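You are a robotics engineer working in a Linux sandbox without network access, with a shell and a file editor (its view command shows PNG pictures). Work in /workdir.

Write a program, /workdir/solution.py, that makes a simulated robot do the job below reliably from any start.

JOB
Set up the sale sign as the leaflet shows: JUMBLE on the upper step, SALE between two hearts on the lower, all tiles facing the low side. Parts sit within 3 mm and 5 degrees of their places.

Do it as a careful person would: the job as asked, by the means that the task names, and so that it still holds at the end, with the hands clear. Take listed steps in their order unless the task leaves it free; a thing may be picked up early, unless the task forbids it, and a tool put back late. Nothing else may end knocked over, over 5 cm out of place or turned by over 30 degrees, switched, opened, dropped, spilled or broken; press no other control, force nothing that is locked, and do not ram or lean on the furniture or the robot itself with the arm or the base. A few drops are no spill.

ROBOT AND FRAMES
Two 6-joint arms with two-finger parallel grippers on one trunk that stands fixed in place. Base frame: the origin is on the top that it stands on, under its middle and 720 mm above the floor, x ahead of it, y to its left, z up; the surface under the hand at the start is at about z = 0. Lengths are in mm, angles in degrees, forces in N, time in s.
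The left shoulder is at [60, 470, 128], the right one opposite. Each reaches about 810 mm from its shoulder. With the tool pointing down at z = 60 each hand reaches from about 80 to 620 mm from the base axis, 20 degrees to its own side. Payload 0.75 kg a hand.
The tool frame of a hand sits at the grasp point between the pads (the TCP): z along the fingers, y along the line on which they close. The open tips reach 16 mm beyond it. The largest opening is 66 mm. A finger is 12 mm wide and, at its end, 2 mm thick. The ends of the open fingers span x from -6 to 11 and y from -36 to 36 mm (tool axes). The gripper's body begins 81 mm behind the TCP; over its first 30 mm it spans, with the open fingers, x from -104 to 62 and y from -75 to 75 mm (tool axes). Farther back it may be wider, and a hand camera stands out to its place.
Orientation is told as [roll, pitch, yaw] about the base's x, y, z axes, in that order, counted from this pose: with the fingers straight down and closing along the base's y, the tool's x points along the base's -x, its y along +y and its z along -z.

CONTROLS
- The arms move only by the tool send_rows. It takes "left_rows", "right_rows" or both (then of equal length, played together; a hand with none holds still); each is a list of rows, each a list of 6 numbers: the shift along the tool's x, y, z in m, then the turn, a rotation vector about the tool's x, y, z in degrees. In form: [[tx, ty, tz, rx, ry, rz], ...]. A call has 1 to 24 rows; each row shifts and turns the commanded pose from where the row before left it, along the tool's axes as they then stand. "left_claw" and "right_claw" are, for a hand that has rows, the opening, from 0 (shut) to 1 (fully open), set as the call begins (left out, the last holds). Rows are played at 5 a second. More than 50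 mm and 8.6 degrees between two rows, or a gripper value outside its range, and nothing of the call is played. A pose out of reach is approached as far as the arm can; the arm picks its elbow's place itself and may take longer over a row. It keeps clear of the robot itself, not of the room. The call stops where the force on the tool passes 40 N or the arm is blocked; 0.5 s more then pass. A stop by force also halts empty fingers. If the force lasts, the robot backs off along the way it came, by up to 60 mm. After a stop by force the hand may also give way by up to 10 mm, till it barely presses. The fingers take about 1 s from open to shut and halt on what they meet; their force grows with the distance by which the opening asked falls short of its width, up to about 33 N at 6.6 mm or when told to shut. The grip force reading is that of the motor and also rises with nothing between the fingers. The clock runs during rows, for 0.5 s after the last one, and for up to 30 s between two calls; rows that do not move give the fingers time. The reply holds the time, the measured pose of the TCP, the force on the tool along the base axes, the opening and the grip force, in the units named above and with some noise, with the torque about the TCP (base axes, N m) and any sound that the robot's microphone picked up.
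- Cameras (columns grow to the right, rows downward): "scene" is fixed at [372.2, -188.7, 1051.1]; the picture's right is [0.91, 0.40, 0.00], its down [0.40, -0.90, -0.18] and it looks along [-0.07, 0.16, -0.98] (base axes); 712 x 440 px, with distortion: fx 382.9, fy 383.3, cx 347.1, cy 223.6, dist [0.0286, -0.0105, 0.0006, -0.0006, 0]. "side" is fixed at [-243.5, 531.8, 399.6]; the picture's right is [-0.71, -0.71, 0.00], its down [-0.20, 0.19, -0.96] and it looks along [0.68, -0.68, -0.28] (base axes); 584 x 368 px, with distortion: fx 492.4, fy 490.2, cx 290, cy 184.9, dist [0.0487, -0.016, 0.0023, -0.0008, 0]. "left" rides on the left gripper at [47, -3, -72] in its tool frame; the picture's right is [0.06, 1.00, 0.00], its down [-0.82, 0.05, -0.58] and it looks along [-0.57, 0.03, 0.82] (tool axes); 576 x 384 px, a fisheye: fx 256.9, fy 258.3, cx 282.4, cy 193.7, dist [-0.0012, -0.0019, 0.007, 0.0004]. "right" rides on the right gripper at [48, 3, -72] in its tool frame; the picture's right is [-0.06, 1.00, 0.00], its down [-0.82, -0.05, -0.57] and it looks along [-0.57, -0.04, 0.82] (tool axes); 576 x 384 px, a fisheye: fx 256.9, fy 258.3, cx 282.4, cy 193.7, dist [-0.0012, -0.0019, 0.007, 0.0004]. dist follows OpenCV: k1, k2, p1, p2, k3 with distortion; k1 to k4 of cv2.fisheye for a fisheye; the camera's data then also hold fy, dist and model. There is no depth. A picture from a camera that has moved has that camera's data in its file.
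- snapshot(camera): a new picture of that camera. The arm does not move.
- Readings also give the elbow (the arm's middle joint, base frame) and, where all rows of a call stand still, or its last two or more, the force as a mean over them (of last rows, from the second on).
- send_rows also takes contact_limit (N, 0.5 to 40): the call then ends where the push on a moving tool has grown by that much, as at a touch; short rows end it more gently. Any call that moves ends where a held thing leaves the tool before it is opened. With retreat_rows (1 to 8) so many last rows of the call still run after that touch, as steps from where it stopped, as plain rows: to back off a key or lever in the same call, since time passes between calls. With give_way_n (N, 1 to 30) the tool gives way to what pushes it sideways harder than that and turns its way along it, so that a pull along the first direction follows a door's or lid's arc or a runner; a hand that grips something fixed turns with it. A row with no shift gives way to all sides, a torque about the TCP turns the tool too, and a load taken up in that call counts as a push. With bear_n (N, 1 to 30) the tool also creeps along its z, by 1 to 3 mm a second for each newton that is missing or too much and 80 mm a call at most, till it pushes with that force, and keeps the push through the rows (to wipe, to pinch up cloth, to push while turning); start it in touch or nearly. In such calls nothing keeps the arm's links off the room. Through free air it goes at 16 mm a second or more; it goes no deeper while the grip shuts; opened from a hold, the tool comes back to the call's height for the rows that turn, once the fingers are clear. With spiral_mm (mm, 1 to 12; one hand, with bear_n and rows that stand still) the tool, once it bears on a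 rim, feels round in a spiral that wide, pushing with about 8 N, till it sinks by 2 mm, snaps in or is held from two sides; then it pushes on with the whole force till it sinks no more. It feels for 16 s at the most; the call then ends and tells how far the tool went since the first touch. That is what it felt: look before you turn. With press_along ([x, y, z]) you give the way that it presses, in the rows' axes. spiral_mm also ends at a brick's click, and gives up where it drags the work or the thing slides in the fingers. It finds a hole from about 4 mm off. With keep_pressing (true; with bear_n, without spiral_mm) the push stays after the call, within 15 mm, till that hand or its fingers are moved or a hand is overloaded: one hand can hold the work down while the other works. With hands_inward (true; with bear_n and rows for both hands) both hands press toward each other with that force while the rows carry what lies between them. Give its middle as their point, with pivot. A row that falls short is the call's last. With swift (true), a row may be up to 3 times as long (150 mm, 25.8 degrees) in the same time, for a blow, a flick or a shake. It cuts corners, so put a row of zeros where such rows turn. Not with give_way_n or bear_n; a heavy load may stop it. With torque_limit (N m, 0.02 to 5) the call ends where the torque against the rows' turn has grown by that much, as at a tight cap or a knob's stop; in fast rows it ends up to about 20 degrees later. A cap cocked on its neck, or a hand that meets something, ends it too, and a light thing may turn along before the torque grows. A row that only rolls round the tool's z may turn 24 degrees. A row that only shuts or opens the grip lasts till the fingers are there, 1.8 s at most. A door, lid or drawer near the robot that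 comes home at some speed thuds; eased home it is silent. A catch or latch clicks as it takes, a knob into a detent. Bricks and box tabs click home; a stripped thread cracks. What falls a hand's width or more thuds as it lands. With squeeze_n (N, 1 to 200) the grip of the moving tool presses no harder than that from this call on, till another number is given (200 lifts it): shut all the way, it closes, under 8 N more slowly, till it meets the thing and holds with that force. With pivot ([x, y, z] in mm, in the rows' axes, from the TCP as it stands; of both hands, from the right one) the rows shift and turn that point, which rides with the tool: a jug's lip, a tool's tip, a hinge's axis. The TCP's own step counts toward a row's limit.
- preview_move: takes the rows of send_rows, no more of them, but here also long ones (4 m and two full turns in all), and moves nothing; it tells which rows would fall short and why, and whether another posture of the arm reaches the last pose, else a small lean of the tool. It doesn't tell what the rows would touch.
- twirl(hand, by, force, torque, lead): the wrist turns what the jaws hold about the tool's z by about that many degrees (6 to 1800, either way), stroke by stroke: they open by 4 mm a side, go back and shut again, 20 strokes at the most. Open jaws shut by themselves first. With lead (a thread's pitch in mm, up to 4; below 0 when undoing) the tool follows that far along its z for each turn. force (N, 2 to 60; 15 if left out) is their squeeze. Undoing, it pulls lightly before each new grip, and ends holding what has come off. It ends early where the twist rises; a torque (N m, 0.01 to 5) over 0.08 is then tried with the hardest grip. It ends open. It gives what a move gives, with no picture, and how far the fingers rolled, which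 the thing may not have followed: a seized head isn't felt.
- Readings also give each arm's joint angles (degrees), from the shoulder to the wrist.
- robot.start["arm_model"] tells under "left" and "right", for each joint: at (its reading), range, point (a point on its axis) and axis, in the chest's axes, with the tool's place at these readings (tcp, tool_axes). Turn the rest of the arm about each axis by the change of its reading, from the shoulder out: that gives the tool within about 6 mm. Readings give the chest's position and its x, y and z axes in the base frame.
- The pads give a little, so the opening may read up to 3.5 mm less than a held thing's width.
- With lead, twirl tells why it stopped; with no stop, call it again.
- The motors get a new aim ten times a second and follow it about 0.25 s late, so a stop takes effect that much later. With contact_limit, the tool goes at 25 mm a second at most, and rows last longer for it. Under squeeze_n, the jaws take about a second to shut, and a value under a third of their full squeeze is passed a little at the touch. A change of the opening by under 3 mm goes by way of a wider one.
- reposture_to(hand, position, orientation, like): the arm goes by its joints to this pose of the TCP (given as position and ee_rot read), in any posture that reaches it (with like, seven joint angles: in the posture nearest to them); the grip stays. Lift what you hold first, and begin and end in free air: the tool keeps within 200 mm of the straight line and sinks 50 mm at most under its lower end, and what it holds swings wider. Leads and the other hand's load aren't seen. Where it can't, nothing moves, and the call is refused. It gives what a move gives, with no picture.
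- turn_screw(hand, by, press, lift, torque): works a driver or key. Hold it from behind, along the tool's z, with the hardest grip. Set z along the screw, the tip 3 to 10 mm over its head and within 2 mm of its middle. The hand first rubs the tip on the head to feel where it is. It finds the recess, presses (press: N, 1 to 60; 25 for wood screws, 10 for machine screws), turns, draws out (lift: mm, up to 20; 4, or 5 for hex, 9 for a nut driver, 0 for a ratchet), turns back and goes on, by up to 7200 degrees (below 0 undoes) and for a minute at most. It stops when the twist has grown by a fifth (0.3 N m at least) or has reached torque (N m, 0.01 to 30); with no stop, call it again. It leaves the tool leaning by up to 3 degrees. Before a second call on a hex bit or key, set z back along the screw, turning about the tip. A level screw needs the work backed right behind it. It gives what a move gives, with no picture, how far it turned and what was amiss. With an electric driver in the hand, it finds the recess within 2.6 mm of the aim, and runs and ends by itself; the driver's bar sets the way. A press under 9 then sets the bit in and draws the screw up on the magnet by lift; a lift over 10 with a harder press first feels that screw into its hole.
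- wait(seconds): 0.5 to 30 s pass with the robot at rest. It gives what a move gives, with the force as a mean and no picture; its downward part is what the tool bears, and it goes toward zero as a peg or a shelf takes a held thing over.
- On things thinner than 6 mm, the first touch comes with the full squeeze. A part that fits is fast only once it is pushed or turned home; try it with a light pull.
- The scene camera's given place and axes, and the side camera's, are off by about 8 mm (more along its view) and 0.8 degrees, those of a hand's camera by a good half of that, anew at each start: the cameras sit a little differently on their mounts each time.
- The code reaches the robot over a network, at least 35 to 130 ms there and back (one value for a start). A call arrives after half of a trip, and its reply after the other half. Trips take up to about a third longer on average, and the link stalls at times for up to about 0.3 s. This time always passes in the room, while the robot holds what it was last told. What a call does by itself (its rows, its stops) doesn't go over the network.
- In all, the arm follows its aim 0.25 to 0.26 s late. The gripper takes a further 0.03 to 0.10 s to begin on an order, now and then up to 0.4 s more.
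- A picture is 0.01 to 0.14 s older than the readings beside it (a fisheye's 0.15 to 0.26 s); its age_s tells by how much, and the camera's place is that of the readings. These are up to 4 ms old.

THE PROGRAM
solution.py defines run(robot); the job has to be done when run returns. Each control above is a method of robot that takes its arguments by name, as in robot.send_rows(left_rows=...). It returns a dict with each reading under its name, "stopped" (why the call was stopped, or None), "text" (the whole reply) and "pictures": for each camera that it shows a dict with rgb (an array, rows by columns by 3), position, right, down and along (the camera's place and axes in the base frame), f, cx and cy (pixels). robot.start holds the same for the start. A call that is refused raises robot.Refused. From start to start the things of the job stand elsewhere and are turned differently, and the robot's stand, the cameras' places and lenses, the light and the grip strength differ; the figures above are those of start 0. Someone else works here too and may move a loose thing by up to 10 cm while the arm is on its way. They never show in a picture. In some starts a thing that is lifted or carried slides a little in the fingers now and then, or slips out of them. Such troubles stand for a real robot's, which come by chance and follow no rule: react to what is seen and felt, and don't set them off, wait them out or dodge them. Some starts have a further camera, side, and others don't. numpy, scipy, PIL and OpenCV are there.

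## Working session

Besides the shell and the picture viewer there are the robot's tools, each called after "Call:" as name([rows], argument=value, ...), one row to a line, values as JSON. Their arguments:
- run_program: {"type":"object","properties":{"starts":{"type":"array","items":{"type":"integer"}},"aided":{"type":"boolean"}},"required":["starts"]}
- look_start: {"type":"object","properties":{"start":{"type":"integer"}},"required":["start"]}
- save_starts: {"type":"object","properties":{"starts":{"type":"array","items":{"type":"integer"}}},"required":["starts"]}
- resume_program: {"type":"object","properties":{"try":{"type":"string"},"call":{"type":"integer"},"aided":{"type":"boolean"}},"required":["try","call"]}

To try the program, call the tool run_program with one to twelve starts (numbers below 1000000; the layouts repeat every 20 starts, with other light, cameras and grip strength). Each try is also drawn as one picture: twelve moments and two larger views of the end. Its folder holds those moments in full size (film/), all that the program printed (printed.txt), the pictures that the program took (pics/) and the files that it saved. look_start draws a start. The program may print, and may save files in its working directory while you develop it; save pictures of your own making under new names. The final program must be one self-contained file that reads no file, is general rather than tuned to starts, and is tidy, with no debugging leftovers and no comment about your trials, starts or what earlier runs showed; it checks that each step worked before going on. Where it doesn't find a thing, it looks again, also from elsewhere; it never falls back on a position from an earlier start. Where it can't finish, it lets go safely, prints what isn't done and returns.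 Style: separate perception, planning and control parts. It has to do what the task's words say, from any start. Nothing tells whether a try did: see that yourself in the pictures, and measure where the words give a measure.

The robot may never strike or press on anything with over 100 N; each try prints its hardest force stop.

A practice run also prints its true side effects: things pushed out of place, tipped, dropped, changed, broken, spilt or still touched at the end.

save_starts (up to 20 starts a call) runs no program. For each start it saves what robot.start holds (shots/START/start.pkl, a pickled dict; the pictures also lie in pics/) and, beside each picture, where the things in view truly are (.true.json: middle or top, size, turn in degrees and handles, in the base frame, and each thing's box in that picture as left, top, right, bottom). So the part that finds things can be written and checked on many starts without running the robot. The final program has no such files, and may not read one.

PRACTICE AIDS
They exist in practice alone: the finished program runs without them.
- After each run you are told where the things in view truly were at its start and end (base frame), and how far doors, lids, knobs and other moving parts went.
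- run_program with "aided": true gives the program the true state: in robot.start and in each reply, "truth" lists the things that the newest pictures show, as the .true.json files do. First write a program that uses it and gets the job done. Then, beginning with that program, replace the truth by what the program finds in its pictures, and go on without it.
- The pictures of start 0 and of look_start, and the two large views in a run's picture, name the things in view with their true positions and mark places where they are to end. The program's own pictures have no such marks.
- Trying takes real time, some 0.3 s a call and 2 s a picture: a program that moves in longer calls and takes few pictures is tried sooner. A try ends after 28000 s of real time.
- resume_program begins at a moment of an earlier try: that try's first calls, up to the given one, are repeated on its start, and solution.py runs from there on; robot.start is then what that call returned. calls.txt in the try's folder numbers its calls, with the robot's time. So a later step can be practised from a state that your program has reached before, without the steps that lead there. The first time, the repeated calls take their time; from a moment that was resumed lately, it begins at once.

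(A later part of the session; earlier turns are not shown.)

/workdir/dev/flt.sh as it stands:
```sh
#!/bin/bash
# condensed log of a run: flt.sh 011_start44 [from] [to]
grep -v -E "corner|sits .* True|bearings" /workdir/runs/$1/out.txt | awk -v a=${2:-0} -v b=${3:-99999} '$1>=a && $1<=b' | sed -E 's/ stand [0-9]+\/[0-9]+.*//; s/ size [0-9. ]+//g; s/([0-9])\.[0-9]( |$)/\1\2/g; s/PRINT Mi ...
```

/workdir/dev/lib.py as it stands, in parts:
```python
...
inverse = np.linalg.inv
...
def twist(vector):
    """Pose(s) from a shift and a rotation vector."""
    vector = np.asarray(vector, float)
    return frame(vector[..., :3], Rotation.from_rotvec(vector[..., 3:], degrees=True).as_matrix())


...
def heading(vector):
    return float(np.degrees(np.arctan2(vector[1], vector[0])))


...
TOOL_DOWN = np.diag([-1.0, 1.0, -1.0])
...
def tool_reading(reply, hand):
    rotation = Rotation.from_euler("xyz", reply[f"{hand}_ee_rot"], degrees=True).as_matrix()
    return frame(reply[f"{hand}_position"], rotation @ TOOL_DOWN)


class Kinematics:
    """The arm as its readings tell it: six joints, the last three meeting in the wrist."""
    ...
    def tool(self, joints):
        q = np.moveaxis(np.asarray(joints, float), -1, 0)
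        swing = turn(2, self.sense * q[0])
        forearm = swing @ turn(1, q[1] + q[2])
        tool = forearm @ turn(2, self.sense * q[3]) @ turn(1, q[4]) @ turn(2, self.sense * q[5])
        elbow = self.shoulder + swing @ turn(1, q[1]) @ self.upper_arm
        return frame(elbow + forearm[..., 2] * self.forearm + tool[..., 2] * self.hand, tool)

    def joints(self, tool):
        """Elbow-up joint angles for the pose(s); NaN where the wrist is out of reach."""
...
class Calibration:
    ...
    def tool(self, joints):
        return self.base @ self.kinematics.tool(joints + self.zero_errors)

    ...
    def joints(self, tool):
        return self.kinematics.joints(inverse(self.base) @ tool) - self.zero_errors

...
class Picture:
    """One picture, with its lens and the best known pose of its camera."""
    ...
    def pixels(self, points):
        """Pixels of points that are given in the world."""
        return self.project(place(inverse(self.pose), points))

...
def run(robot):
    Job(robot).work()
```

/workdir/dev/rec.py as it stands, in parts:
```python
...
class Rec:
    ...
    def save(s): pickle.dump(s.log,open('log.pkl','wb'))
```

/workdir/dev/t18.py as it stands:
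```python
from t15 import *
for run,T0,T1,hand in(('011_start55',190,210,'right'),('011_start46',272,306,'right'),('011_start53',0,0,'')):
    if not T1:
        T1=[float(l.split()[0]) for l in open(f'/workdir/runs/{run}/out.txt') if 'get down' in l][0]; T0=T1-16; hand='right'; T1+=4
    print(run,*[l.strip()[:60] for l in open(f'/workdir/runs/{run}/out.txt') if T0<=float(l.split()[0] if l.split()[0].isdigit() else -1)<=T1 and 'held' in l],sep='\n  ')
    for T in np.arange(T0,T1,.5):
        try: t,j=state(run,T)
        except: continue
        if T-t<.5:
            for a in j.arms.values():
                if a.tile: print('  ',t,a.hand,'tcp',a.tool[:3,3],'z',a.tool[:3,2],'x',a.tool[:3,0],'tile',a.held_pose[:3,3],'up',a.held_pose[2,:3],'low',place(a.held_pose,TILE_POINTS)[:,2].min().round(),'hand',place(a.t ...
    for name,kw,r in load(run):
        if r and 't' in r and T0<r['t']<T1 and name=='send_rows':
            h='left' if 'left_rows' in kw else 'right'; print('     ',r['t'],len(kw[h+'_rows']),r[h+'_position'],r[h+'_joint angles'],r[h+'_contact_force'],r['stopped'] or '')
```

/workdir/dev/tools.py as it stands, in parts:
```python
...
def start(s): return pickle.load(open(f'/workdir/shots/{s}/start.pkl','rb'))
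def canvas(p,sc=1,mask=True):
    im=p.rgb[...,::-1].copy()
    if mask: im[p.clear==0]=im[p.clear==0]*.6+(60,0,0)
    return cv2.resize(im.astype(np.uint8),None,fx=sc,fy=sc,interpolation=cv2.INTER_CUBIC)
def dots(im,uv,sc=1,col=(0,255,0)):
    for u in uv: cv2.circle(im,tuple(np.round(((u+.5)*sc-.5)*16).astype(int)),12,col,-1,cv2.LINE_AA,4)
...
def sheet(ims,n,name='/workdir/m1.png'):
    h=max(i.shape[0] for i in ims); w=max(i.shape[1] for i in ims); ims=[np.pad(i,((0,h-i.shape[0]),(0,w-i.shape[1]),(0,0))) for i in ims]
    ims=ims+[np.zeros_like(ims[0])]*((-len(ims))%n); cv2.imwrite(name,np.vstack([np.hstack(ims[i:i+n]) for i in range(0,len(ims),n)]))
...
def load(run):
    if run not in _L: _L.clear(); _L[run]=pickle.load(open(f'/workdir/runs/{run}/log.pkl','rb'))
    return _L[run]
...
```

```bash
cd /workdir/dev && sed -i "s/if T0<=float(l.split()\[0\] if l.split()\[0\].isdigit() else -1)<=T1 and 'held' in l/if '   held' in l and l.split()[0].isdigit() and T0<=float(l.split()[0])<=T1/" t18.py && python t18.py | cut -c1-190
```

```text
011_start55
  198   held -0.4 -1.3 0.2 stand 217/227 -0.7 0.2 -0.0 local 0
   197.9 right tcp [ 265.74 -226.04  134.23] z [ 0.75 -0.49 -0.45] x [-0.4   0.21 -0.89] tile [ 272.89 -231.36  115.09] up [ 0.05 -0.04  1.  ] low 84.0 hand 101.0
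   206.3 right tcp [ 260.2  -219.84   61.97] z [ 0.76 -0.45 -0.47] x [-0.39  0.25 -0.88] tile [ 268.64 -224.58   41.83] up [0.04 0.02 1.  ] low 11.0 hand 30.0
   209.0 right tcp [ 264.35 -204.17   98.26] z [ 0.76 -0.48 -0.43] x [-0.36  0.24 -0.9 ] tile [ 273.23 -209.66   78.5 ] up [0.08 0.02 1.  ] low 48.0 hand 64.0
      195.2 24 [281.4, -217.5, 143.3] [76.7, 13.8, 0.0, 110.4, -52.1, 94.2, 123.7] [2.4, 12.7, -2.9] 
      196.1 2 [268.7, -219.3, 142.3] [80.9, 11.0, 0.0, 117.0, -56.4, 91.3, 133.9] [1.8, 11.1, -3.2] 
      196.9 1 [268.3, -222.4, 139.0] [80.9, 10.5, 0.0, 118.3, -56.5, 90.2, 131.9] [1.0, 11.6, -3.2] 
      200.1 6 [267.9, -212.2, 202.7] [81.0, 8.5, 0.0, 108.7, -57.4, 101.2, 122.4] [2.2, -2.9, -7.0] 
      200.8 1 [256.2, -215.1, 194.5] [83.0, 5.6, 0.0, 112.4, -55.7, 97.8, 127.1] [1.1, 11.2, -1.8] 
      203.4 10 [259.9, -215.0, 70.1] [82.4, 20.7, 0.0, 119.8, -55.9, 84.3, 142.8] [-0.3, 3.5, 3.5] 
      204.1 1 [260.0, -215.8, 77.1] [82.4, 18.5, 0.0, 120.7, -56.0, 83.6, 140.3] [0.4, 11.5, -5.3] 
      205.3 3 [262.9, -214.9, 66.8] [82.4, 20.1, 0.0, 121.5, -57.7, 82.0, 145.8] [-2.2, 8.9, 15.8] 
      207.9 5 [266.8, -199.6, 103.3] [82.2, 18.7, 0.0, 115.6, -57.5, 88.5, 140.1] [0.4, -2.5, -7.9] 
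011_start46
  280   held -0.8 2.5 1.7 stand 228/246 -0.3 -0.4 0.2 local -0
  296   held 1.8 -0.6 -2.9 stand 177/198 -0.5 -0.2 0.3 local -
   280.0 right tcp [ 258.25 -107.6   117.6 ] z [ 0.07  0.77 -0.64] x [ 0.06 -0.64 -0.77] tile [260.19 -99.38  96.97] up [-0.08  0.09  0.99] low 65.0 hand 98.0
   287.6 right tcp [ 270.89 -100.19   63.51] z [ 0.08  0.79 -0.61] x [ 0.05 -0.61 -0.79] tile [272.77 -93.22  44.28] up [-0.14  0.09  0.99] low 12.0 hand 45.0
   290.5 right tcp [280.61 -88.01  99.88] z [ 0.14  0.86 -0.48] x [ 0.13 -0.5  -0.85] tile [284.51 -78.55  82.08] up [-0.27  0.19  0.94] low 47.0 hand 68.0
   296.3 right tcp [261.8  -71.11 145.78] z [ 0.06  0.74 -0.67] x [ 0.04 -0.67 -0.74] tile [263.33 -65.53 126.08] up [-0.07  0.07  0.99] low 94.0 hand 127.0
   304.6 right tcp [265.96 -77.72  61.63] z [ 0.07  0.81 -0.58] x [ 0.01 -0.59 -0.81] tile [267.33 -69.55  43.24] up [-0.12  0.05  0.99] low 11.0 hand 41.0
      272.3 11 [260.3, -101.6, 140.0] [68.0, 42.1, 0.0, 52.7, -17.1, 125.2, -21.0] [1.4, 2.4, -5.9] 
      277.7 24 [251.2, -111.1, 144.6] [48.3, -7.2, 0.0, 130.0, 67.3, 31.4, -95.5] [7.5, 8.6, -1.7] 
      279.0 3 [255.7, -106.2, 117.9] [47.9, -2.4, 0.0, 130.9, 76.4, 30.6, -105.6] [2.1, 0.7, 4.6] 
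      281.7 4 [249.8, -106.2, 131.5] [48.2, -5.0, 0.0, 134.5, 89.9, 30.3, -120.6] [1.5, 3.0, -6.0] 
      282.9 3 [252.2, -122.7, 133.7] [46.8, -7.1, 0.0, 131.3, 65.8, 32.5, -93.7] [-0.9, 1.4, -7.4] 
      284.7 6 [260.0, -112.3, 63.4] [47.1, 5.2, 0.0, 134.7, 94.7, 29.1, -127.9] [0.9, -0.1, 7.0] 
      285.5 1 [255.6, -109.8, 71.5] [47.1, 4.3, 0.0, 133.7, 89.5, 30.6, -121.0] [-1.1, -0.4, -7.1] 
      286.5 2 [268.0, -98.8, 63.3] [47.1, 8.0, 0.0, 133.0, 101.6, 30.7, -133.4] [-8.0, -8.9, 9.5] 
      289.4 6 [278.3, -86.3, 99.8] [47.1, 5.5, 0.0, 133.2, 113.8, 33.6, -146.7] [7.4, 8.4, -6.3] 
      292.3 6 [282.4, -83.5, 158.1] [46.8, -0.8, 0.0, 133.4, 119.2, 35.9, -152.8] [0.0, 1.5, -8.4] 
      294.5 8 [255.1, -69.9, 143.7] [53.0, -0.7, 0.0, 121.2, 58.6, 30.1, -82.4] [-3.3, -7.3, -3.5] 
      295.2 1 [257.9, -70.8, 143.9] [52.7, -0.7, 0.0, 121.1, 58.1, 30.0, -82.0] [-5.5, -8.5, -1.1] 
      297.6 2 [259.4, -68.2, 165.4] [52.5, -3.4, 0.0, 123.7, 71.9, 27.1, -98.8] [8.8, 9.2, -0.6] 
      298.6 1 [259.5, -85.5, 148.4] [49.8, -3.1, 0.0, 125.0, 67.9, 31.1, -93.5] [-2.0, -0.3, 1.8] 
      300.4 6 [263.2, -83.0, 63.9] [50.0, 9.1, 0.0, 131.1, 103.1, 28.7, -134.1] [1.3, 2.7, 4.1] 
      301.4 2 [258.7, -75.1, 100.1] [49.8, 5.0, 0.0, 128.7, 93.2, 31.1, -122.4] [-0.6, -0.1, -8.1] 
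      303.6 8 [263.0, -76.4, 61.7] [50.0, 10.8, 0.0, 130.8, 107.4, 30.8, -134.9] [-5.4, -7.2, 21.3] 
011_start53
  446   held 1.7 1.7 -0.8 stand 93/131 -0.0 0.9 0.0 local -0.1
   445.8 left tcp [258.1   10.66 142.65] z [ 0.  0. -1.] x [0.01 1.   0.  ] tile [258.15  12.71 124.88] up [0. 0. 1.] low 95.0 hand 126.0
   452.5 left tcp [258.65  32.3   69.99] z [-0.01 -0.05 -1.  ] x [ 0.    1.   -0.05] tile [259.13  32.07  53.91] up [ 0.01 -0.03  1.  ] low 23.0 hand 53.0
   453.6 left tcp [258.25  32.39  68.37] z [-0.01 -0.04 -1.  ] x [ 0.    1.   -0.04] tile [258.7   32.18  52.29] up [ 0.01 -0.03  1.  ] low 22.0 hand 51.0
      437.6 4 [397.0, 197.2, 57.5] [38.9, 22.0, 0.0, 93.0, 0.3, 66.8, -53.5] [2.7, -2.1, 3.9] 
      438.8 1 [396.2, 197.9, 55.6] [38.9, 22.0, 0.0, 93.4, 0.2, 66.3, -53.7] [2.5, -1.6, 6.8] 
      440.1 3 [397.3, 196.4, 87.8] [38.9, 19.7, 0.0, 90.3, 0.3, 71.4, -54.0] [-0.8, 1.1, -7.3] 
      441.7 5 [397.9, 195.9, 148.4] [38.9, 16.9, 0.0, 82.7, 0.3, 81.8, -54.2] [-1.2, 1.3, -6.5] 
      443.9 8 [264.3, 16.0, 144.3] [65.8, 30.7, 0.0, 61.5, -0.1, 89.7, -25.4] [-8.7, 18.1, -6.2] 
      444.7 1 [262.7, 16.5, 138.5] [65.9, 30.7, 0.0, 62.6, 0.1, 88.8, -25.5] [8.1, -17.4, 3.4] 
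      447.0 1 [262.5, 16.4, 146.4] [65.9, 30.7, 0.0, 61.2, 0.1, 90.3, -25.7] [-0.4, 2.8, -7.3] 
      448.2 3 [259.3, 43.6, 142.5] [64.4, 24.7, 0.0, 71.7, 1.3, 85.6, -26.7] [7.7, -17.5, 2.4] 
      450.0 6 [261.9, 45.6, 80.5] [63.9, 27.0, 0.0, 80.1, 1.6, 74.7, -27.5] [1.3, -2.9, 4.2] 
      451.4 4 [262.5, 39.2, 65.8] [64.1, 27.7, 0.0, 81.8, 1.8, 70.3, -27.6] [3.7, -8.5, 16.1] 
```

```bash
cd /workdir && for s in 45 48 50 51 53 56 59; do echo "== $s"; dev/flt.sh 011_start$s | grep -v -E "take .* True|set_down|injected|lacking \[\]" | sed -E 's/^ +//; s/  +/ /g' | cut -c1-100 | head -30; done
```

```text
== 45
127 FAULT drop orange at 399 -396 179
133 search orange [ 411.74 -374.06 180.73]
155 add orange 403 -395 42 up 0 -0 1 q1.00 face 3 top 2
155 stray orange 4 spot 395 -397 9 truth 409 -395 42
314 read_face blue 2 4
378 FAULT pink believed at 426 -446 not 474 -416
512 FAULT teal believed at 283 39 not 253 10
524 take right teal False w18/40 moved -0 0 0 at 283 39 42 off 
524 search teal [283.23 39.33 42. ]
563 add teal 253 9 42 up -0 -0 1 q1.00 face 2 top 2
563 stray teal 4 spot 267 9 9 truth 256 8 42
582 : the fingers did not get round the tile
624 take right pink False w18/40 moved -0 0 -0 at 426 -446 41 off 
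624 search pink [ 425.97 -446.83 41 ]
647 add pink 473 -416 42 up -0 -0 1 q1.00 face 3 top 2
647 stray pink 4 spot 487 -392 9 truth 480 -415 42
647 FAULT pink believed at 499 -471 not 473 -416
== 48
74 FAULT red believed at 215 83 not 265 41
82 add red 264 40 41 up -0 0 1 q0.89 face 1 top 2
82 take left red False w18/39 moved 0 0 0 at 215 83 42 off 
150 FAULT stand believed at 387 -77 not 373 -110
156 take right yellow False w18/39 moved -0 3 -2 at 360 -325 42 off 
156 seek_stand
164 stand 373 -111
178 FAULT drop yellow at 359 -326 101
183 search yellow [ 360.33 -326.14 115.04]
204 add yellow 358 -326 42 up -0 0 1 q1.00 face 3 top 2
204 stray yellow 4 spot 372 -314 9 truth 355 -325 42
264 FAULT drop green at 261 -9 173
269 search green [261.92 -10.39 163.14]
301 add green 263 -11 42 up 0 -0 1 q1.00 face 5 top 2
301 stray green 4 spot 273 -12 9 truth 257 -12 42
357 FAULT drop blue at 341 -265 183
363 search blue [ 361.02 -236.73 182.92]
385 add blue 361 -331 21 up 1 -0 0 q1.00 face 6 top 0
385 stray blue 4 spot 359 -308 9 truth 357 -331 21.0| 545 -312 42
457 read_face blue 10 2
558 FAULT grey believed at 303 -450 not 314 -416
609 FAULT drop purple at 370 -130 197
615 search purple [ 377.29 -146.95 198.04]
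649 add purple 336 -58 48 up -1 0 -0 q1.00 face 7 top 7
649 stray purple 4 spot 319 -50 9 truth 270 108 42.0| 330 -59 49
== 50
71 FAULT drop red at 282 38 146
76 search red [281.51 37.68 136 ]
104 add red 275 -7 21 up -1 0 0 q1.00 face 8 top 8
104 stray red 4 spot 279 -20 9 truth 274 -9 21
204 FAULT drop orange at 388 -45 174
210 search orange [387.38 -45.25 160 ]
217 add orange 513 -51 33 up -0 1 0 q1.00 face 0 top 0
217 stray orange 2 spot 539 -40 9 truth 513 -45 33
224 read_face orange 2 0
234 read_face orange 4 2
396 FAULT drop green at 253 -17 155
402 search green [252.82 -17.44 147.11]
434 add green 254 -17 42 up 0 -0 1 q1.00 face 5 top 2
434 stray green 4 spot 264 -12 9 truth 254 -20 42
591 read_face white 2 4
== 51
180 FAULT green believed at 529 200 not 481 141
190 add green 481 142 44 up 0 -0 1 q0.98 face 1 top 0
190 take left green False w18/39 moved -0 0 0 at 529 200 41 off 
199 read_face green 3 2
214 FAULT drop green at 481 142 100
220 search green [481.89 141.57 116.08]
245 add green 520 144 21 up -1 0 0 q1.00 face 7 top 7
245 stray green 4 spot 507 146 9 truth 518 146 21
379 FAULT drop blue at 395 -243 140
561 FAULT drop white at 336 -51 92
634 FAULT drop teal at 255 -39 128
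639 search teal [255.31 -32.21 132.79]
== 53
123 FAULT drop orange at 393 -418 123
129 search orange [ 394.38 -418.75 135.72]
150 add orange 393 -418 42 up 0 -0 1 q1.00 face 3 top 2
150 stray orange 4 spot 392 -392 9 truth 397 -415 42
426 FAULT drop white at 251 19 129
451 : the tile did not get down to the board
530 FAULT drop teal at 269 -3 127
535 search white [313.35 135.93 43.07]
565 stray white 4 spot 234 -34 9 truth 240 95 21.0| 339 10 56
565 add white 239 92 19 up 1 -0 0 q0.82 face 2 top 0
565 lacking ['teal']
565 search teal [262.38 3.54 131 ]
603 add teal 306 46 34 up -0 -0 0 q1.00 face 5 top 5
603 stray teal 4 spot 316 57 9 truth 306 49 35
== 56
44 search blue None
74 add blue 489 -324 42 up -0 -0 1 q1.00 face 4 top 3
74 stray blue 4 spot 490 -302 9 truth 220 -328 42.0| 486 -322 42
104 FAULT drop red at 215 26 134
110 search red [214.97 34.95 135.42]
137 add red 216 26 42 up 0 -0 1 q1.00 face 4 top 1
137 stray red 4 spot 234 33 9 truth 207 23 42
137 add red 242 40 32 up -0 1 -0 q0.73 face 0 top 0
190 FAULT drop red at 346 7 143
323 FAULT drop green at 224 26 135
328 search green [216.71 35.21 136.66]
358 add green 225 28 42 up 0 -0 1 q1.00 face 3 top 1
358 stray green 4 spot 249 26 9 truth 215 25 42
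501 FAULT brown believed at 354 -352 not 394 -328
631 FAULT grey believed at 196 -425 not 261 -413
== 59
72 FAULT drop red at 278 31 109
77 search red [278.19 30.91 97.57]
104 add red 277 32 42 up -0 -0 1 q1.00 face 3 top 2
104 stray red 4 spot 283 28 9 truth 253 37 42
148 read_face orange 2 2
248 FAULT stand believed at 432 -119 not 379 -123
259 take right green False w18/39 moved -0 0 0 at 275 0 41 off 
259 seek_stand
267 stand 378 -124
399 FAULT white believed at 318 193 not 348 185
466 FAULT teal believed at 404 95 not 385 95
478 add teal 385 95 42 up -0 -0 1 q0.82 face 0 top 0
478 take left teal False w18/39 moved 0 0 0 at 404 95 42 off 
485 add white 345 186 41 up 0 -0 1 q0.92 face 2 top 0
485 take left teal False w42/63 moved 0 0 0 at 404 95 42 off 
485 FAULT purple believed at 335 79 not 300 102
494 add purple 300 101 41 up -0 0 1 q0.83 face 1 top 1
494 read_face teal 3 2
537 FAULT drop teal at 275 -1 82
543 search teal [278.64 -2.09 98.33]
567 add teal 248 -45 33 up 0 1 0 q1.00 face 2 top 0
567 stray teal 4 spot 241 -60 9 truth 231 -43 33
576 read_face teal 4 2
642 FAULT purple believed at 297 12 not 335 79
```

```bash
cd /workdir/dev && cat > t19.py <<'E'
from tools import *
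ims=[]
for s in (0,1,2,3,5,7,11,15):
    st=start(s); p=Picture(st['pictures']['scene']); im=canvas(p,1,False)
    for z,r in((0,55),(150,28),(300,28)):
        a=np.radians(np.arange(0,360,10)); dots(im,p.pixels(np.c_[40+r*np.cos(a),r*np.sin(a),a*0+z]))
    u=p.pixels(np.array([[40.,0,100]]))[0].astype(int); im=np.pad(im,((100,100),(100,100),(0,0))); ims.append(cv2.resize(im[u[1]+20:u[1]+180,u[0]:u[0]+200],None,fx=1.7,fy=1.7))
sheet(ims,4)
E
python t19.py; cd ..; dev/flt.sh 011_start46 484 660 | head -20; cd dev; python - <<'E'
from t15 import *
for run,a,b in(('011_start45',570,584),('011_start46',405,418)):
  print(run)
  for name,kw,r in load(run):
    if r and 't' in r and a<r['t']<b and name=='send_rows':
        h='left' if 'left_rows' in kw else 'right'; print('     ',h,r['t'],len(kw[h+'_rows']),r[h+'_position'],r[h+'_ee_rot'],r[h+'_joint angles'],r[h+'_width'],r['stopped'] or '')
E
```

```text
  484   add orange 299 50 42 up -0 0 1 q1.00 face 2 top 1
  484   stray orange 4 spot 298 48 9 truth 291 54 42
  484   lacking []
  484 FAULT orange believed at 226 64 not 298 50
  502   add orange 299 50 41 up -0 0 1 q0.89 face 1 top 1
  502 take right orange False w18/39 moved 0 -0 0 at 226 64 40 off 
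  508   add orange 320 51 42 up -0 -0 1 q0.94 face 0 top 0
  508 take right orange False w18/39 moved -0 0 -0 at 299 50 41 off 
  521 read_face orange 2 2
  538 : the fingers did not get round the tile
  548 take right orange False w18/39 moved 0 0 0 at 323 51 41 off 
  548 search orange [323.36  51.11  41 ]
  586   add orange 300 51 42 up -0 0 1 q1.00 face 3 top 1
  586   stray orange 4 spot 300 49 9 truth 292 55 42
  586   add brown 299 81 21 up 1 -0 0 q0.72 face 2 top 0
  586   lacking []
  606 : the fingers did not get round the tile
  612 FAULT white believed at 344 212 not 337 190
  616 take right orange False w18/39 moved -0 0 0 at 300 51 40 off 
      x1
011_start45
      left 570.5 17 [316.6, 460.3, 225.6] [-5.8, 1.5, -2.5] [-2.2, -18.2, 0.0, 109.6, 5.7, 90.6, -4.7] 66.0 
      right 575.1 20 [257.9, 12.2, 121.6] [-2.2, -0.8, 90.7] [68.4, 33.9, 0.0, 60.4, -1.7, 84.2, -22.2] 66.0 
      right 576.3 3 [254.3, 13.0, 97.8] [-1.5, -0.5, 89.8] [68.6, 34.9, 0.0, 63.3, -1.2, 80.9, -21.0] 40.0 
      right 578.6 1 [253.4, 13.0, 95.8] [-1.4, -0.4, 90.4] [68.6, 34.9, 0.0, 63.6, -1.2, 80.6, -21.6] 40.0 
      right 579.4 1 [253.6, 14.8, 98.3] [-1.4, -0.9, 90.6] [68.6, 34.9, 0.0, 63.2, -1.0, 80.6, -21.8] 40.0 
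      right 580.8 4 [250.9, 17.0, 57.0] [-1.4, -1.0, 89.6] [69.0, 36.9, 0.0, 67.6, -1.0, 74.1, -20.4] 40.0 
      right 581.7 1 [250.1, 14.9, 53.7] [-1.3, -0.6, 90.7] [69.0, 37.0, 0.0, 68.2, -1.0, 73.8, -21.5] 40.0 
      right 582.5 1 [249.6, 14.1, 51.8] [-1.3, -0.5, 90.9] [69.0, 36.9, 0.0, 68.7, -1.0, 73.5, -21.6] 40.0 
011_start46
      right 409.3 24 [352.0, -19.9, 165.9] [3.9, -27.8, -22.1] [67.0, 32.9, 0.0, 58.1, -27.7, 84.7, 89.6] 63.8 
      right 410.1 1 [331.3, 5.1, 156.6] [5.3, -28.6, -21.8] [70.3, 35.9, 0.0, 55.1, -28.7, 84.9, 92.3] 63.8 
      right 411.7 5 [309.5, 48.8, 101.2] [10.1, -18.8, -16.9] [70.5, 39.4, 0.0, 57.2, -18.8, 72.8, 89.6] 39.9 
      right 414.1 2 [301.1, 30.1, 111.1] [0.8, -18.1, -7.3] [70.5, 39.5, 0.0, 54.5, -17.6, 81.6, 79.5] 39.9 
      right 414.9 1 [299.9, 31.2, 110.8] [0.4, -17.6, -6.7] [70.5, 40.0, 0.0, 53.6, -17.2, 82.4, 78.7] 39.9 
      right 416.5 5 [307.9, 53.1, 40.6] [3.3, -18.5, -4.5] [70.4, 45.5, 0.0, 57.2, -18.0, 70.0, 79.4] 39.9 
```

View /workdir/m1.png

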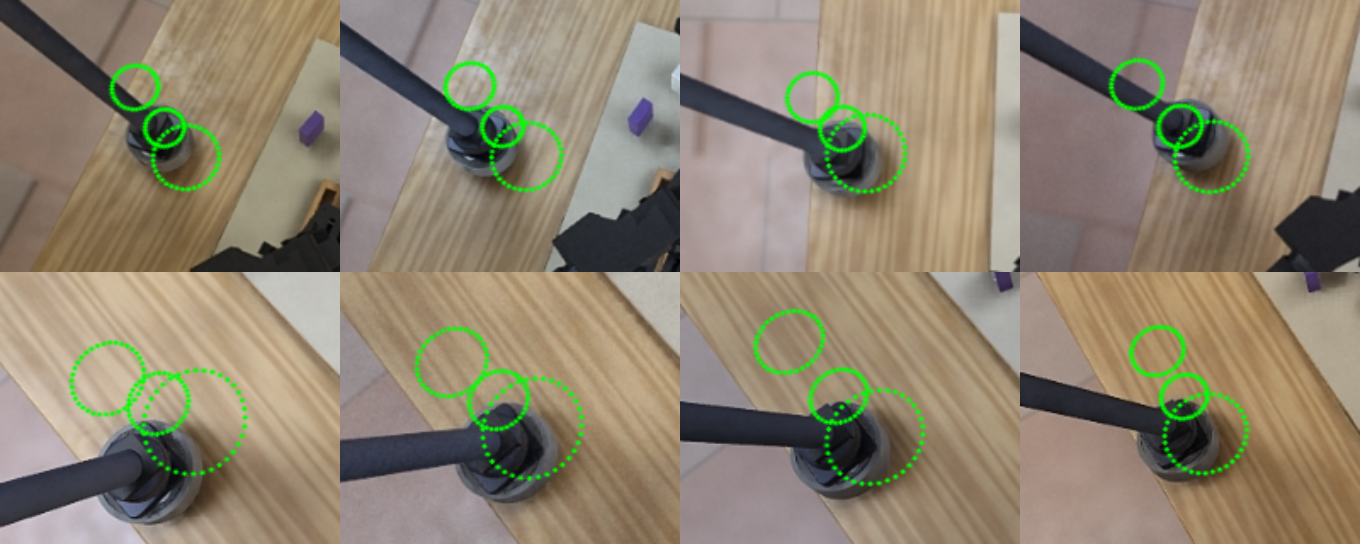

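```bash
cd /workdir/dev && cat > lag1.py <<'E'
# joint lag (reading - aim) against posture and direction
from tools import *
import glob,os
rows=[]
for ri,d in enumerate(sorted(glob.glob('/workdir/runs/01[01]_start*'))):
    L=load(os.path.basename(d)); st=L[0][2]
    for hi,h in enumerate(('left','right')):
        K=Kinematics(st,h); cmd=tool_reading(st,h); q=K.joints(cmd)
        for i,(name,kw,r) in enumerate(L[1:],1):
            if name!='send_rows' or h+'_rows' not in kw: continue
            aims=[K.joints(cmd)]
            for row in kw[h+'_rows']: cmd=cmd@twist(np.array(row)*[1000,1000,1000,1,1,1]); aims.append(K.joints(cmd))
            new=K.joints(tool_reading(r,h)); aims=np.array(aims)
            if r['stopped']: cmd=tool_reading(r,h); q=new; continue
            nxt=next(((n2,r2) for n2,k2,r2 in L[i+1:] if r2),None)
            rest=K.joints(tool_reading(nxt[1],h)) if nxt and nxt[0]=='wait' else new*np.nan
            last=aims[-1]-aims[max(-4,-len(aims))]
            rows.append((ri,hi,r[h+'_position'][2],*new,*(new-aims[-1]),*(new-q),*last,*(rest-new),r[h+'_width'])); q=new
np.save('lags.npy',np.array(rows))
E
python lag1.py; cat > lag2.py <<'E'
from tools import *
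A=np.load('lags.npy'); run,hand,z=A[:,0],A[:,1],A[:,2]; q,lag,moved,last,creep=[A[:,3+6*i:9+6*i] for i in range(5)]
K=Kinematics(start(0),'right'); print(len(A),K.upper_arm,K.forearm,K.hand)
r=np.radians; s=np.where(hand==0,Kinematics(start(0),'left').sense,K.sense)
up=np.sin(r(q[:,1]+heading(K.upper_arm[[2,0]]))); fore=np.sin(r(q[:,1]+q[:,2]))
tz=np.cos(r(q[:,4]))*fore+np.sin(r(q[:,4]))*np.cos(r(q[:,3]))*np.cos(r(q[:,1]+q[:,2]))   # tool's radial lean
g5=np.sin(r(q[:,4]))*np.cos(r(q[:,1]+q[:,2]))+np.cos(r(q[:,4]))*np.cos(r(q[:,3]))*fore
g4=-np.sin(r(q[:,4]))*np.sin(r(q[:,3]))*fore
F={0:[],1:[up,fore,tz],2:[fore,tz],3:[g4],4:[g5],5:[]}
for j in range(6):
  for sg in (1,-1):
    m=(moved[:,j]*sg>1)&(last[:,j]*sg>.4)&(z>125); X=np.c_[np.ones(len(q)),*F[j]][m]; y=lag[m,j]
    w=np.ones(m.sum(),bool)
    for _ in range(3): c=np.linalg.lstsq(X[w],y[w],rcond=None)[0]; e=y-X@c; w=abs(e)<3*e[w].std()
    key=run[m]*2+hand[m]; per=np.array([np.median(e[key==k]) for k in np.unique(key)]); e2=e-per[np.searchsorted(np.unique(key),key)]
    print(j+1,sg,m.sum(),'sd raw',f'{y[w].std():.2f} fit {e[w].std():.2f} per-arm {per.std():.2f} within {e2[w].std():.2f}','coef',c,'range',np.percentile(y,[1,50,99]),'creep',f'{np.nanmedian(creep[m,j]):.2f}')
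E
python lag2.py
```

```text
7072 [ 59.55  -0.   300.07] 299.994299945849 199.71452125471498
1 1 572 sd raw 0.20 fit 0.20 per-arm 0.12 within 0.18 coef [-0.18] range [-1.15 -0.18  0.27] creep 0.06
1 -1 796 sd raw 0.39 fit 0.39 per-arm 0.25 within 0.37 coef [-0.21] range [-1.35 -0.21  0.53] creep -0.05
2 1 866 sd raw 0.30 fit 0.29 per-arm 0.43 within 0.35 coef [-2.13  0.31  1.39 -0.2 ] range [-5.7  -0.7   0.77] creep 0.06
2 -1 1296 sd raw 0.49 fit 0.27 per-arm 0.16 within 0.23 coef [-1.23  1.31  2.21  0.19] range [0.06 1.18 2.58] creep -0.07
3 1 1270 sd raw 0.37 fit 0.36 per-arm 0.19 within 0.33 coef [-0.18 -0.16 -0.32] range [-1.52 -0.37  0.99] creep 0.12
3 -1 1502 sd raw 0.51 fit 0.50 per-arm 0.34 within 0.44 coef [-1.29  1.78  0.26] range [-1.52  0.52  9.1 ] creep -0.12
4 1 480 sd raw 0.49 fit 0.47 per-arm 0.30 within 0.44 coef [-0.1  -0.62] range [-1.07 -0.12 15.31] creep 0.06
4 -1 566 sd raw 0.51 fit 0.50 per-arm 0.37 within 0.49 coef [ 0.36 -0.53] range [-0.77  0.25 12.93] creep -0.04
5 1 1603 sd raw 0.36 fit 0.36 per-arm 0.19 within 0.33 coef [-0.27 -0.08] range [-10.65  -0.27   0.94] creep 0.08
5 -1 1124 sd raw 0.32 fit 0.32 per-arm 0.17 within 0.28 coef [0.29 0.28] range [-0.59  0.35  1.19] creep -0.09
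6 1 975 sd raw 0.48 fit 0.48 per-arm 0.19 within 0.45 coef [-0.52] range [-4.32 -0.43  1.73] creep 0.06
6 -1 853 sd raw 0.45 fit 0.45 per-arm 0.53 within 0.50 coef [0.03] range [-1.32  0.1   6.67] creep -0.08
```

```bash
cd /workdir/dev && cat > lag3.py <<'E'
from tools import *
import glob,os,collections
A=np.load('lags.npy'); names=[os.path.basename(d) for d in sorted(glob.glob('/workdir/runs/01[01]_start*'))]
for ri in range(len(names)):
    out=[]
    for h in (0,1):
        B=A[(A[:,0]==ri)&(A[:,1]==h)]; n=len(B); out.append(' '.join(str(np.round(np.median(B[a:b,9:15],0),1).tolist()).replace(' ','') for a,b in((0,25),(n-25,n))))
    if ri in(0,1,2,12,14,15,17): print(names[ri],'L',out[0],'R',out[1])
L=load('011_start46'); k=[e for e in L if e[0]=='send_rows']; print(k[5][2]['text'][:700]); print([x for x in k[5][2] if x not in('text',)])
C=collections.Counter()
import re
for n in names:
  for name,kw,r in load(n):
    if name=='send_rows':
        for l in r['text'].split('\n'):
            if not re.match(r'(t|left_\w+( angles)?|right_\w+( angles)?|chest \w+):',l): C[re.sub(r'[-0-9.]+','#',l)[:230]]+=1
for k,v in C.most_common(14): print(v,k)
E
python lag3.py
```

```text
010_start26 L [-0.1,-0.3,-0.2,-0.0,0.1,0.1] [-0.1,-0.7,0.3,-0.4,-0.3,-0.2] R [0.0,-0.5,-0.1,0.1,0.1,-0.3] [-0.3,-0.7,-0.0,0.0,0.0,-0.5]
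010_start27 L [-0.1,1.0,-0.2,0.5,0.1,-0.1] [-0.1,0.1,-0.7,0.1,0.1,-0.2] R [-0.0,-0.5,0.1,0.1,0.2,-0.0] [-0.3,0.1,0.3,0.3,0.1,-0.0]
010_start29 L [-0.2,0.6,-0.2,0.2,0.2,-0.2] [-0.0,-1.1,0.6,-0.3,-0.5,-0.0] R [0.0,-0.3,-0.3,0.0,0.2,-0.1] [-0.5,-0.3,-0.1,0.2,0.0,-0.4]
011_start44 L [-0.1,1.1,-0.4,0.1,0.3,-0.1] [-0.1,-0.4,0.4,-0.3,-0.1,-0.0] R [-0.0,0.9,-0.3,-0.0,0.1,-0.2] [-0.0,-0.6,0.6,0.1,-0.2,-0.0]
011_start46 L [0.0,1.0,-0.2,0.1,0.2,0.0] [-0.2,-0.1,-0.1,0.4,0.1,-0.5] R [-0.1,-0.4,-0.2,0.1,0.2,-0.4] [0.4,0.5,0.2,-0.1,-0.1,0.3]
011_start47 L [-0.0,0.3,-0.2,0.1,-0.1,0.1] [-0.1,0.2,0.2,-0.3,-0.2,0.0] R [-0.1,-0.5,-0.3,0.5,-0.0,-0.4] [-0.1,-1.0,0.8,-0.3,-0.2,-0.1]
011_start49 L [-0.0,1.0,-0.4,0.1,0.2,-0.2] [-0.1,-0.5,0.3,-0.3,0.2,0.1] R [-0.1,-0.2,-0.2,-0.2,0.3,0.1] [-0.1,-0.4,-0.2,-0.5,0.2,0.1]
t: 26.9
left_position: [302.0, 471.5, 226.4]
left_ee_rot: [-2.3, 1.5, 0.2]
left_contact_force: [7.9, -0.8, 2.6]
left_wrist_torque: [-0.01, -0.18, -0.01]
left_width: 66.1
left_grasp_force: 0.1
left_joint angles: [-2.3, -21.1, 0.0, 111.8, 2.3, 91.0, -2.0]
left_elbow: [8.0, 468.0, 429.0]
right_position: [359.6, -139.6, 207.4]
right_ee_rot: [1.1, -15.2, 87.6]
right_contact_force: [-9.5, -8.7, -3.7]
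right_wrist_torque: [-0.32, 0.23, 0.03]
right_width: 66.1
right_grasp_force: 0.0
right_joint angles: [42.7, 9.9, 0.0, 82.6, 11.7, 77.7, -46.6]
right_elbow: [141.2, -395.0, 412.9]
right joints allow a turn about the tool's z of: [220.0, -120.0]
chest position: [0.1, -0.1, 127.9]
chest axes: [[1.0, 0.0,
['stopped', 't', 'left_position', 'left_ee_rot', 'left_contact_force', 'left_wrist_torque', 'left_width', 'left_grasp_force', 'left_joint angles', 'left_elbow', 'right_position', 'right_ee_rot', 'right_contact_force', 'right_wrist_torque', 'right_width', 'right_grasp_force', 'right_joint angles', 'right_elbow', "right joints allow a turn about the tool's z of", 'chest position', 'chest axes', 'truth', 'pictures']
4816 right joints allow a turn about the tool's z of: [#, #]
2257 left joints allow a turn about the tool's z of: [#, #]
854 left_mean force: [#, #, #]
854 right_mean force: [#, #, #]
33 stops so far: #, the hardest at # N
12 heard: thud
6 right hand out of reach, approached as far as the arm can: row # (row #: joint # at its end (# is at the shoulder); short by # mm and # degrees)
1 heard: thud, thud
1 stopped in row # (right hand): the force on the tool passed its limit at # N (the readings are from after the stop); the commanded pose is now the measured one
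```

```bash
cd /workdir/dev && cat > lag4.py <<'E'
# fit the initial commanded pose and a gravity + friction model per arm
from tools import *
import glob,os
A=np.load('lags.npy'); names=[os.path.basename(d) for d in sorted(glob.glob('/workdir/runs/01[01]_start*'))]
r=np.radians; out=[]
def feats(K,q):
    up=np.sin(r(q[:,1]+heading(K.upper_arm[[2,0]]))); fore=np.sin(r(q[:,1]+q[:,2]))
    tz=np.cos(r(q[:,4]))*fore+np.sin(r(q[:,4]))*np.cos(r(q[:,3]))*np.cos(r(q[:,1]+q[:,2]))
    g5=np.sin(r(q[:,4]))*np.cos(r(q[:,1]+q[:,2]))+np.cos(r(q[:,4]))*np.cos(r(q[:,3]))*fore
    return up,fore,tz,-np.sin(r(q[:,4]))*np.sin(r(q[:,3]))*fore,g5
for ri in range(12):
    st=pickle.load(open(f'/workdir/runs/{names[ri]}/log.pkl','rb'))[0][2]
    for hi,h in enumerate(('left','right')):
        B=A[(A[:,0]==ri)&(A[:,1]==hi)]; q,lag,moved,last=[B[:,3+6*i:9+6*i] for i in range(4)]; K=Kinematics(st,h); c0=tool_reading(st,h); cmd=K.tool(q-lag)
        sg=np.sign(moved); m=(abs(moved)>1)&(last*sg>.4)&(B[:,2:3]>95); up,fore,tz,g4,g5=feats(K,q)
        def res(x):
            l=q-K.joints(c0@twist(x[:6])@inverse(c0)@cmd); g=x[6:10]
            G=np.c_[0*up,g[0]*(up+.65*fore+.15*tz),g[1]*(fore+.23*tz),g[2]*g4,g[3]*g5,0*up]
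            F=x[10:16]*sg+np.c_[0*up,x[16]*(up+.65*fore)*sg[:,1],x[17]*fore*sg[:,2],np.zeros((len(q),3))]
            return np.where(m,l-G+F,0)
        x=least_squares(lambda x:np.nan_to_num(res(x)).ravel(),np.zeros(18),loss='soft_l1',f_scale=.2).x; e=res(x); c=c0@twist(x[:6])
        out.append([*x[6:],*[1.48*np.nanmedian(abs(e[m[:,j],j])) for j in range(6)]])
        if ri<5: print(names[ri],h[0],'cmd0',c[:3,3],Rotation.from_matrix(c[:3,:3]@TOOL_DOWN).as_euler('xyz',degrees=True),'read',st[h+'_position'],st[h+'_ee_rot'])
o=np.array(out); print('mean',o.mean(0)); print('sd',o.std(0))
E
python lag4.py; python - <<'E'
import sys; sys.path.insert(0,'/workdir/dev')
from tools import *
for s in range(0,20,3): st=start(s); print(st['left_position'],st['left_ee_rot'],st['right_position'],st['right_ee_rot'],st['right_joint angles'],st['arm_model']['right']['at'])
print(st['arm_model']['right']['range'],st['arm_model']['right']['tcp'])
E
```

```text
010_start26 l cmd0 [327.   137.42 255.26] [-0.15 -0.2  -0.15] read [327.5, 135.9, 248.8] [0.6, 0.5, -0.1]
010_start26 r cmd0 [ 333.67 -118.72  257.46] [ 0.45 -0.48  0.27] read [334.2, -117.6, 248.7] [-0.5, 0.4, 0.1]
010_start27 l cmd0 [267.03 114.5  296.82] [-0.46 -0.17 -0.07] read [266.8, 113.9, 290.9] [0.6, 0.1, 0.0]
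010_start27 r cmd0 [276.16 -87.64 285.12] [ 0.3  -0.19 -0.17] read [276.5, -85.6, 277.7] [-0.5, 0.3, 0.0]
010_start29 l cmd0 [344.14  83.98 257.16] [-0.43 -0.48 -0.33] read [345.0, 81.1, 248.1] [0.6, 0.4, -0.2]
010_start29 r cmd0 [ 300.49 -190.22  254.87] [ 0.16 -0.14  0.09] read [299.5, -189.0, 249.5] [-0.5, 0.4, 0.1]
010_start32 l cmd0 [331.98 121.23 258.23] [-0.36 -0.3  -0.26] read [333.0, 120.5, 249.2] [0.6, 0.4, -0.1]
010_start32 r cmd0 [ 309.27 -173.4   256.84] [ 0.22 -0.24  0.09] read [309.2, -172.7, 249.6] [-0.5, 0.4, 0.0]
010_start33 l cmd0 [307.33 174.17 254.84] [-0.01 -0.09 -0.07] read [308.2, 174.6, 249.6] [0.5, 0.3, -0.1]
010_start33 r cmd0 [ 324.61 -140.07  255.63] [ 0.12 -0.16  0.23] read [325.8, -139.1, 248.4] [-0.7, 0.5, 0.1]
mean [ 1.03  0.31  0.36  0.31  0.21  0.49 -0.75  0.14  0.29  0.24  0.57  1.3   0.16  0.21  0.32  0.15  0.26  0.23]
sd [0.09 0.11 0.6  0.58 0.04 0.17 1.83 0.06 0.04 0.04 0.15 1.87 0.04 0.05 0.07 0.05 0.04 0.05]
[331.0, 127.5, 249.0] [0.5, 0.4, -0.1] [330.5, -128.3, 248.9] [-0.5, 0.4, 0.0] [51.6, 16.5, 0.0, 63.8, 0.0, 100.3, 51.6] [51.63, 16.54, 0.0, 63.84, 0.04, 100.31, 51.6]
[309.9, 172.3, 248.9] [0.5, 0.5, -0.1] [338.4, -105.6, 248.5] [-0.6, 0.4, 0.0] [52.6, 22.1, 0.0, 55.4, 0.0, 103.2, 52.6] [52.64, 22.15, 0.0, 55.37, 0.01, 103.2, 52.56]
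[316.5, 159.8, 282.0] [0.5, 0.3, 0.0] [339.3, -102.0, 248.2] [-0.6, 0.5, 0.1] [52.8, 23.0, 0.0, 54.0, 0.0, 103.7, 52.7] [52.8, 23.04, 0.0, 54.03, 0.02, 103.74, 52.68]
[325.3, 140.7, 248.9] [0.6, 0.4, -0.1] [302.5, -184.2, 249.6] [-0.5, 0.4, 0.1] [49.7, 3.6, 0.0, 81.5, 0.0, 95.5, 49.5] [49.68, 3.61, 0.0, 81.52, -0.01, 95.54, 49.51]
[339.2, 103.8, 249.1] [0.6, 0.4, -0.1] [349.0, -230.3, 249.7] [-0.4, 0.4, -0.1] [39.7, 3.7, 0.0, 81.3, -0.1, 95.6, 39.7] [39.69, 3.72, 0.0, 81.32, -0.05, 95.58, 39.69]
[327.5, 135.5, 249.4] [0.5, 0.4, -0.1] [316.2, -159.6, 248.8] [-0.6, 0.5, 0.0] [50.5, 9.3, 0.0, 74.1, 0.0, 97.4, 50.4] [50.49, 9.34, 0.0, 74.1, -0.01, 97.37, 50.42]
[336.3, 112.6, 248.3] [0.7, 0.5, -0.2] [269.8, -106.5, 287.4] [-0.6, 0.3, 0.0] [60.0, 14.9, 0.0, 58.8, 0.0, 107.1, 60.0] [60.0, 14.86, 0.0, 58.79, 0.04, 107.06, 59.95]
[[-175.0, 175.0], [-104.0, 70.0], [0.0, 0.0], [2.0, 178.0], [-175.0, 175.0], [-105.0, 126.0], [-175.0, 175.0]] [269.9, -106.3, 159.5]
```

```bash
cd /workdir/dev && cat > lag5.py <<'E'
from tools import *
run,h,a,b=sys.argv[1],sys.argv[2],*map(float,sys.argv[3:5]); L=load(run); st=L[0][2]; K=Kinematics(st,h); cmd=tool_reading(st,h); n=0
for name,kw,r in L[1:]:
    if name!='send_rows' or h+'_rows' not in kw: continue
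    for row in kw[h+'_rows']: cmd=cmd@twist(np.array(row)*[1000,1000,1000,1,1,1])
    new=K.joints(tool_reading(r,h)); msg=[l[:150] for l in r['text'].split('\n') if 'out of reach' in l or 'stopped' in l]
    n+=1
    if a<r['t']<b and (msg or n%int(sys.argv[5])==0): print(r['t'],len(kw[h+'_rows']),new.round(),(new-K.joints(cmd)).round(1),(tool_reading(r,h)-cmd)[:3,3].round(),*msg)
    if r['stopped']: cmd=tool_reading(r,h)
E
python lag5.py 011_start46 right 250 440 4
```

```text
259.0 11 [ 68.  42.  51. -17. 125. -21.] [-1.  -3.6  5.4  3.1 -5.4  6.2] [ 2. -3. -3.] right hand out of reach, approached as far as the arm can: row 11 (row 11: joint 5 at its end (1 is at the shoulder); short by 6.0 mm and 6.0 degrees)
265.4 4 [ 69.  51.  57. -14. 111. -18.] [-1.  -1.7 -0.7  1.5 -2.3  3.7] [7. 9. 8.]
269.9 3 [ 68.  49.  57. -16. 115. -19.] [-0.9  0.7  2.3  2.  -4.2  4.8] [  2.  -1. -23.]
272.3 11 [ 68.  42.  53. -17. 125. -21.] [ -0.9  -4.6  13.6   5.  -12.3   9.5] [  2.  -6. -37.] right hand out of reach, approached as far as the arm can: row 9 (row 9: joint 5 at its end (1 is at the shoulder); short by 11.0 mm and 0.0 degrees)
281.7 4 [  48.   -5.  135.   90.   30. -121.] [  0.1   1.8   8.8  27.2  -5.9 -28.4] [ -0.  -5. -32.]
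286.5 2 [  47.    8.  133.  102.   31. -133.] [  0.2   2.5   5.   29.7  -1.2 -29.5] [  5.   6. -11.]
295.2 1 [ 53.  -1. 121.  58.  30. -82.] [  0.   -2.    9.2  15.4 -10.8 -16. ] [ -1.  -7. -17.]
301.4 2 [  50.    5.  129.   93.   31. -122.] [  0.    2.6   7.4  25.2  -4.9 -26.4] [  3.  -5. -32.]
311.3 8 [ 55.   3. 116.  61.  28. -83.] [ -0.5  -1.3   9.3  16.9 -10.2 -17.7] [  3. -10. -22.]
317.1 2 [  53.    9.  123.  102.   25. -129.] [ -0.2   2.5   6.8  31.6  -2.8 -32.2] [  5.  -6. -29.]
326.9 7 [ 58.   6. 112.  65.  19. -86.] [ -0.3  -1.6   9.1  22.2  -9.9 -22.5] [  3. -12. -18.]
332.9 2 [  56.   12.  117.   88.   28. -114.] [ -0.1   1.4   7.5  24.   -6.  -25.4] [  5.  -7. -29.]
343.3 8 [ 60.  10. 105.  48.  26. -67.] [ -0.6  -2.2   8.4  12.1 -11.1 -12.7] [  7.  -9. -10.]
349.5 2 [  58.   18.  113.   82.   27. -104.] [ -0.4   2.6   4.1  21.2  -6.5 -22.4] [ 14.   4. -22.]
354.9 5 [  58.   17.  110.  125.   26. -153.] [ -0.6   1.5   6.   29.5   2.8 -30.5] [  9.  -9. -20.]
381.5 5 [ 59.  26.  77.   4.  58. -32.] [ -0.9  -4.8   9.   -0.3 -11.8   2. ] [10. -4.  1.]
409.3 24 [ 67.  33.  58. -28.  85.  90.] [ -0.6  -8.1  15.7  -0.5 -11.5   8.9] [  2. -13.  -6.]
414.9 1 [ 70.  40.  54. -17.  82.  79.] [ -0.8  -6.2  12.5  -1.6 -11.9   6.5] [12. -4. -4.]
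423.2 2 [ 71.  35.  57. -24.  77.  86.] [ -0.6  -5.8  15.4  -2.4 -12.5   8.1] [  9.  -9. -22.]
429.2 1 [68. 44. 49. -9. 85. 67.] [ -0.8  -6.2  15.3  -1.3 -14.1   4.8] [ 12.  -3. -19.]
437.2 2 [68. 42. 50. -9. 81. 82.] [ -0.8  -6.   16.3  -1.4 -14.3   4.7] [ 11.  -5. -26.]
```

```bash
cd /workdir/dev; cat > lag6.py <<'E'
from tools import *
import glob,os
A=np.load('lags.npy'); names=[os.path.basename(d) for d in sorted(glob.glob('/workdir/runs/01[01]_start*'))]
r=np.radians; S={}
for ri in range(12):
    st=pickle.load(open(f'/workdir/runs/{names[ri]}/log.pkl','rb'))[0][2]
    for hi,h in enumerate(('left','right')): S[ri,hi]=(Kinematics(st,h),tool_reading(st,h))
def model(K,q,p):
    load=np.sin(r(q[:,1]+11.2))+.65*np.sin(r(q[:,1]+q[:,2])); o=0*load
    return np.c_[o,p[0]*load,o+p[1],o,o+p[2],o],np.c_[o+p[3],p[4]+p[5]*load,o+p[6],o+p[7],o+p[8],o+p[9]]
def evaluate(p,gain,old=False,full=False):
    E=[];J=[]
    for (ri,hi),(K,c0) in S.items():
        B=A[(A[:,0]==ri)&(A[:,1]==hi)]; q,lag,moved,last=[B[:,3+6*i:9+6*i] for i in range(4)]; sg=np.sign(moved); m=(abs(moved)>.6)&(last*sg>.3)&(B[:,2:3]>95)
        if old: pred=np.where(sg>0,[-0.15, -0.45, -0.6, -0.15, -0.1, -0.3], [0.12, 1.4, 0.3, 0.15, 0.4, 0.25])
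        else:
            q0=K.joints(c0); a0=K.tool(q0-p[10]*model(K,q0[None],p)[0][0]); lag=q-K.joints(a0@inverse(c0)@K.tool(q-lag)); G,F=model(K,q,p); pred=G-sg*F
        e=np.nan_to_num(np.where(m,lag-pred,0)); off=np.zeros((2,6))
        if gain:
          for i in range(len(e)):
            e[i]=np.where(m[i],e[i]-np.where(sg[i]>0,*off),0); off+=gain*np.clip(e[i],-1,1)*np.array([sg[i]>0,sg[i]<0])
        J.append(np.where(m,e,np.nan)); k=m[:,1]|m[:,2]; E.append(np.linalg.norm((K.tool(q+e)-K.tool(q))[k,:3,3],axis=1))
    E=np.concatenate(E); J=np.vstack(J)
    return (np.percentile(E,[50,90,99]),1.48*np.nanmedian(abs(J),0)) if full else np.nan_to_num(J).ravel()
p=least_squares(lambda p:evaluate(p,0),[1.03,.3,.05,.2,.5,.57,.5,.14,.29,.24,.7],loss='soft_l1',f_scale=.25).x; print(p)
print('old',evaluate(p,.5,True,True))
for g in (0,.1,.2,.35,.5): print(g,evaluate(p,g,False,True))
E
python lag6.py
```

```text
[1.06 0.22 0.11 0.19 0.55 0.52 0.51 0.15 0.3  0.23 0.71]
old (array([2.29, 5.01, 9.07]), array([0.31, 0.34, 0.38, 0.45, 0.31, 0.43]))
0 (array([1.75, 3.59, 6.58]), array([0.18, 0.25, 0.37, 0.19, 0.33, 0.3 ]))
0.1 (array([1.58, 3.29, 5.62]), array([0.16, 0.22, 0.32, 0.18, 0.27, 0.26]))
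0.2 (array([1.6 , 3.38, 5.65]), array([0.16, 0.22, 0.33, 0.18, 0.28, 0.25]))
0.35 (array([1.73, 3.59, 5.82]), array([0.17, 0.23, 0.35, 0.2 , 0.29, 0.26]))
0.5 (array([1.87, 3.89, 6.15]), array([0.17, 0.24, 0.36, 0.2 , 0.29, 0.27]))
```

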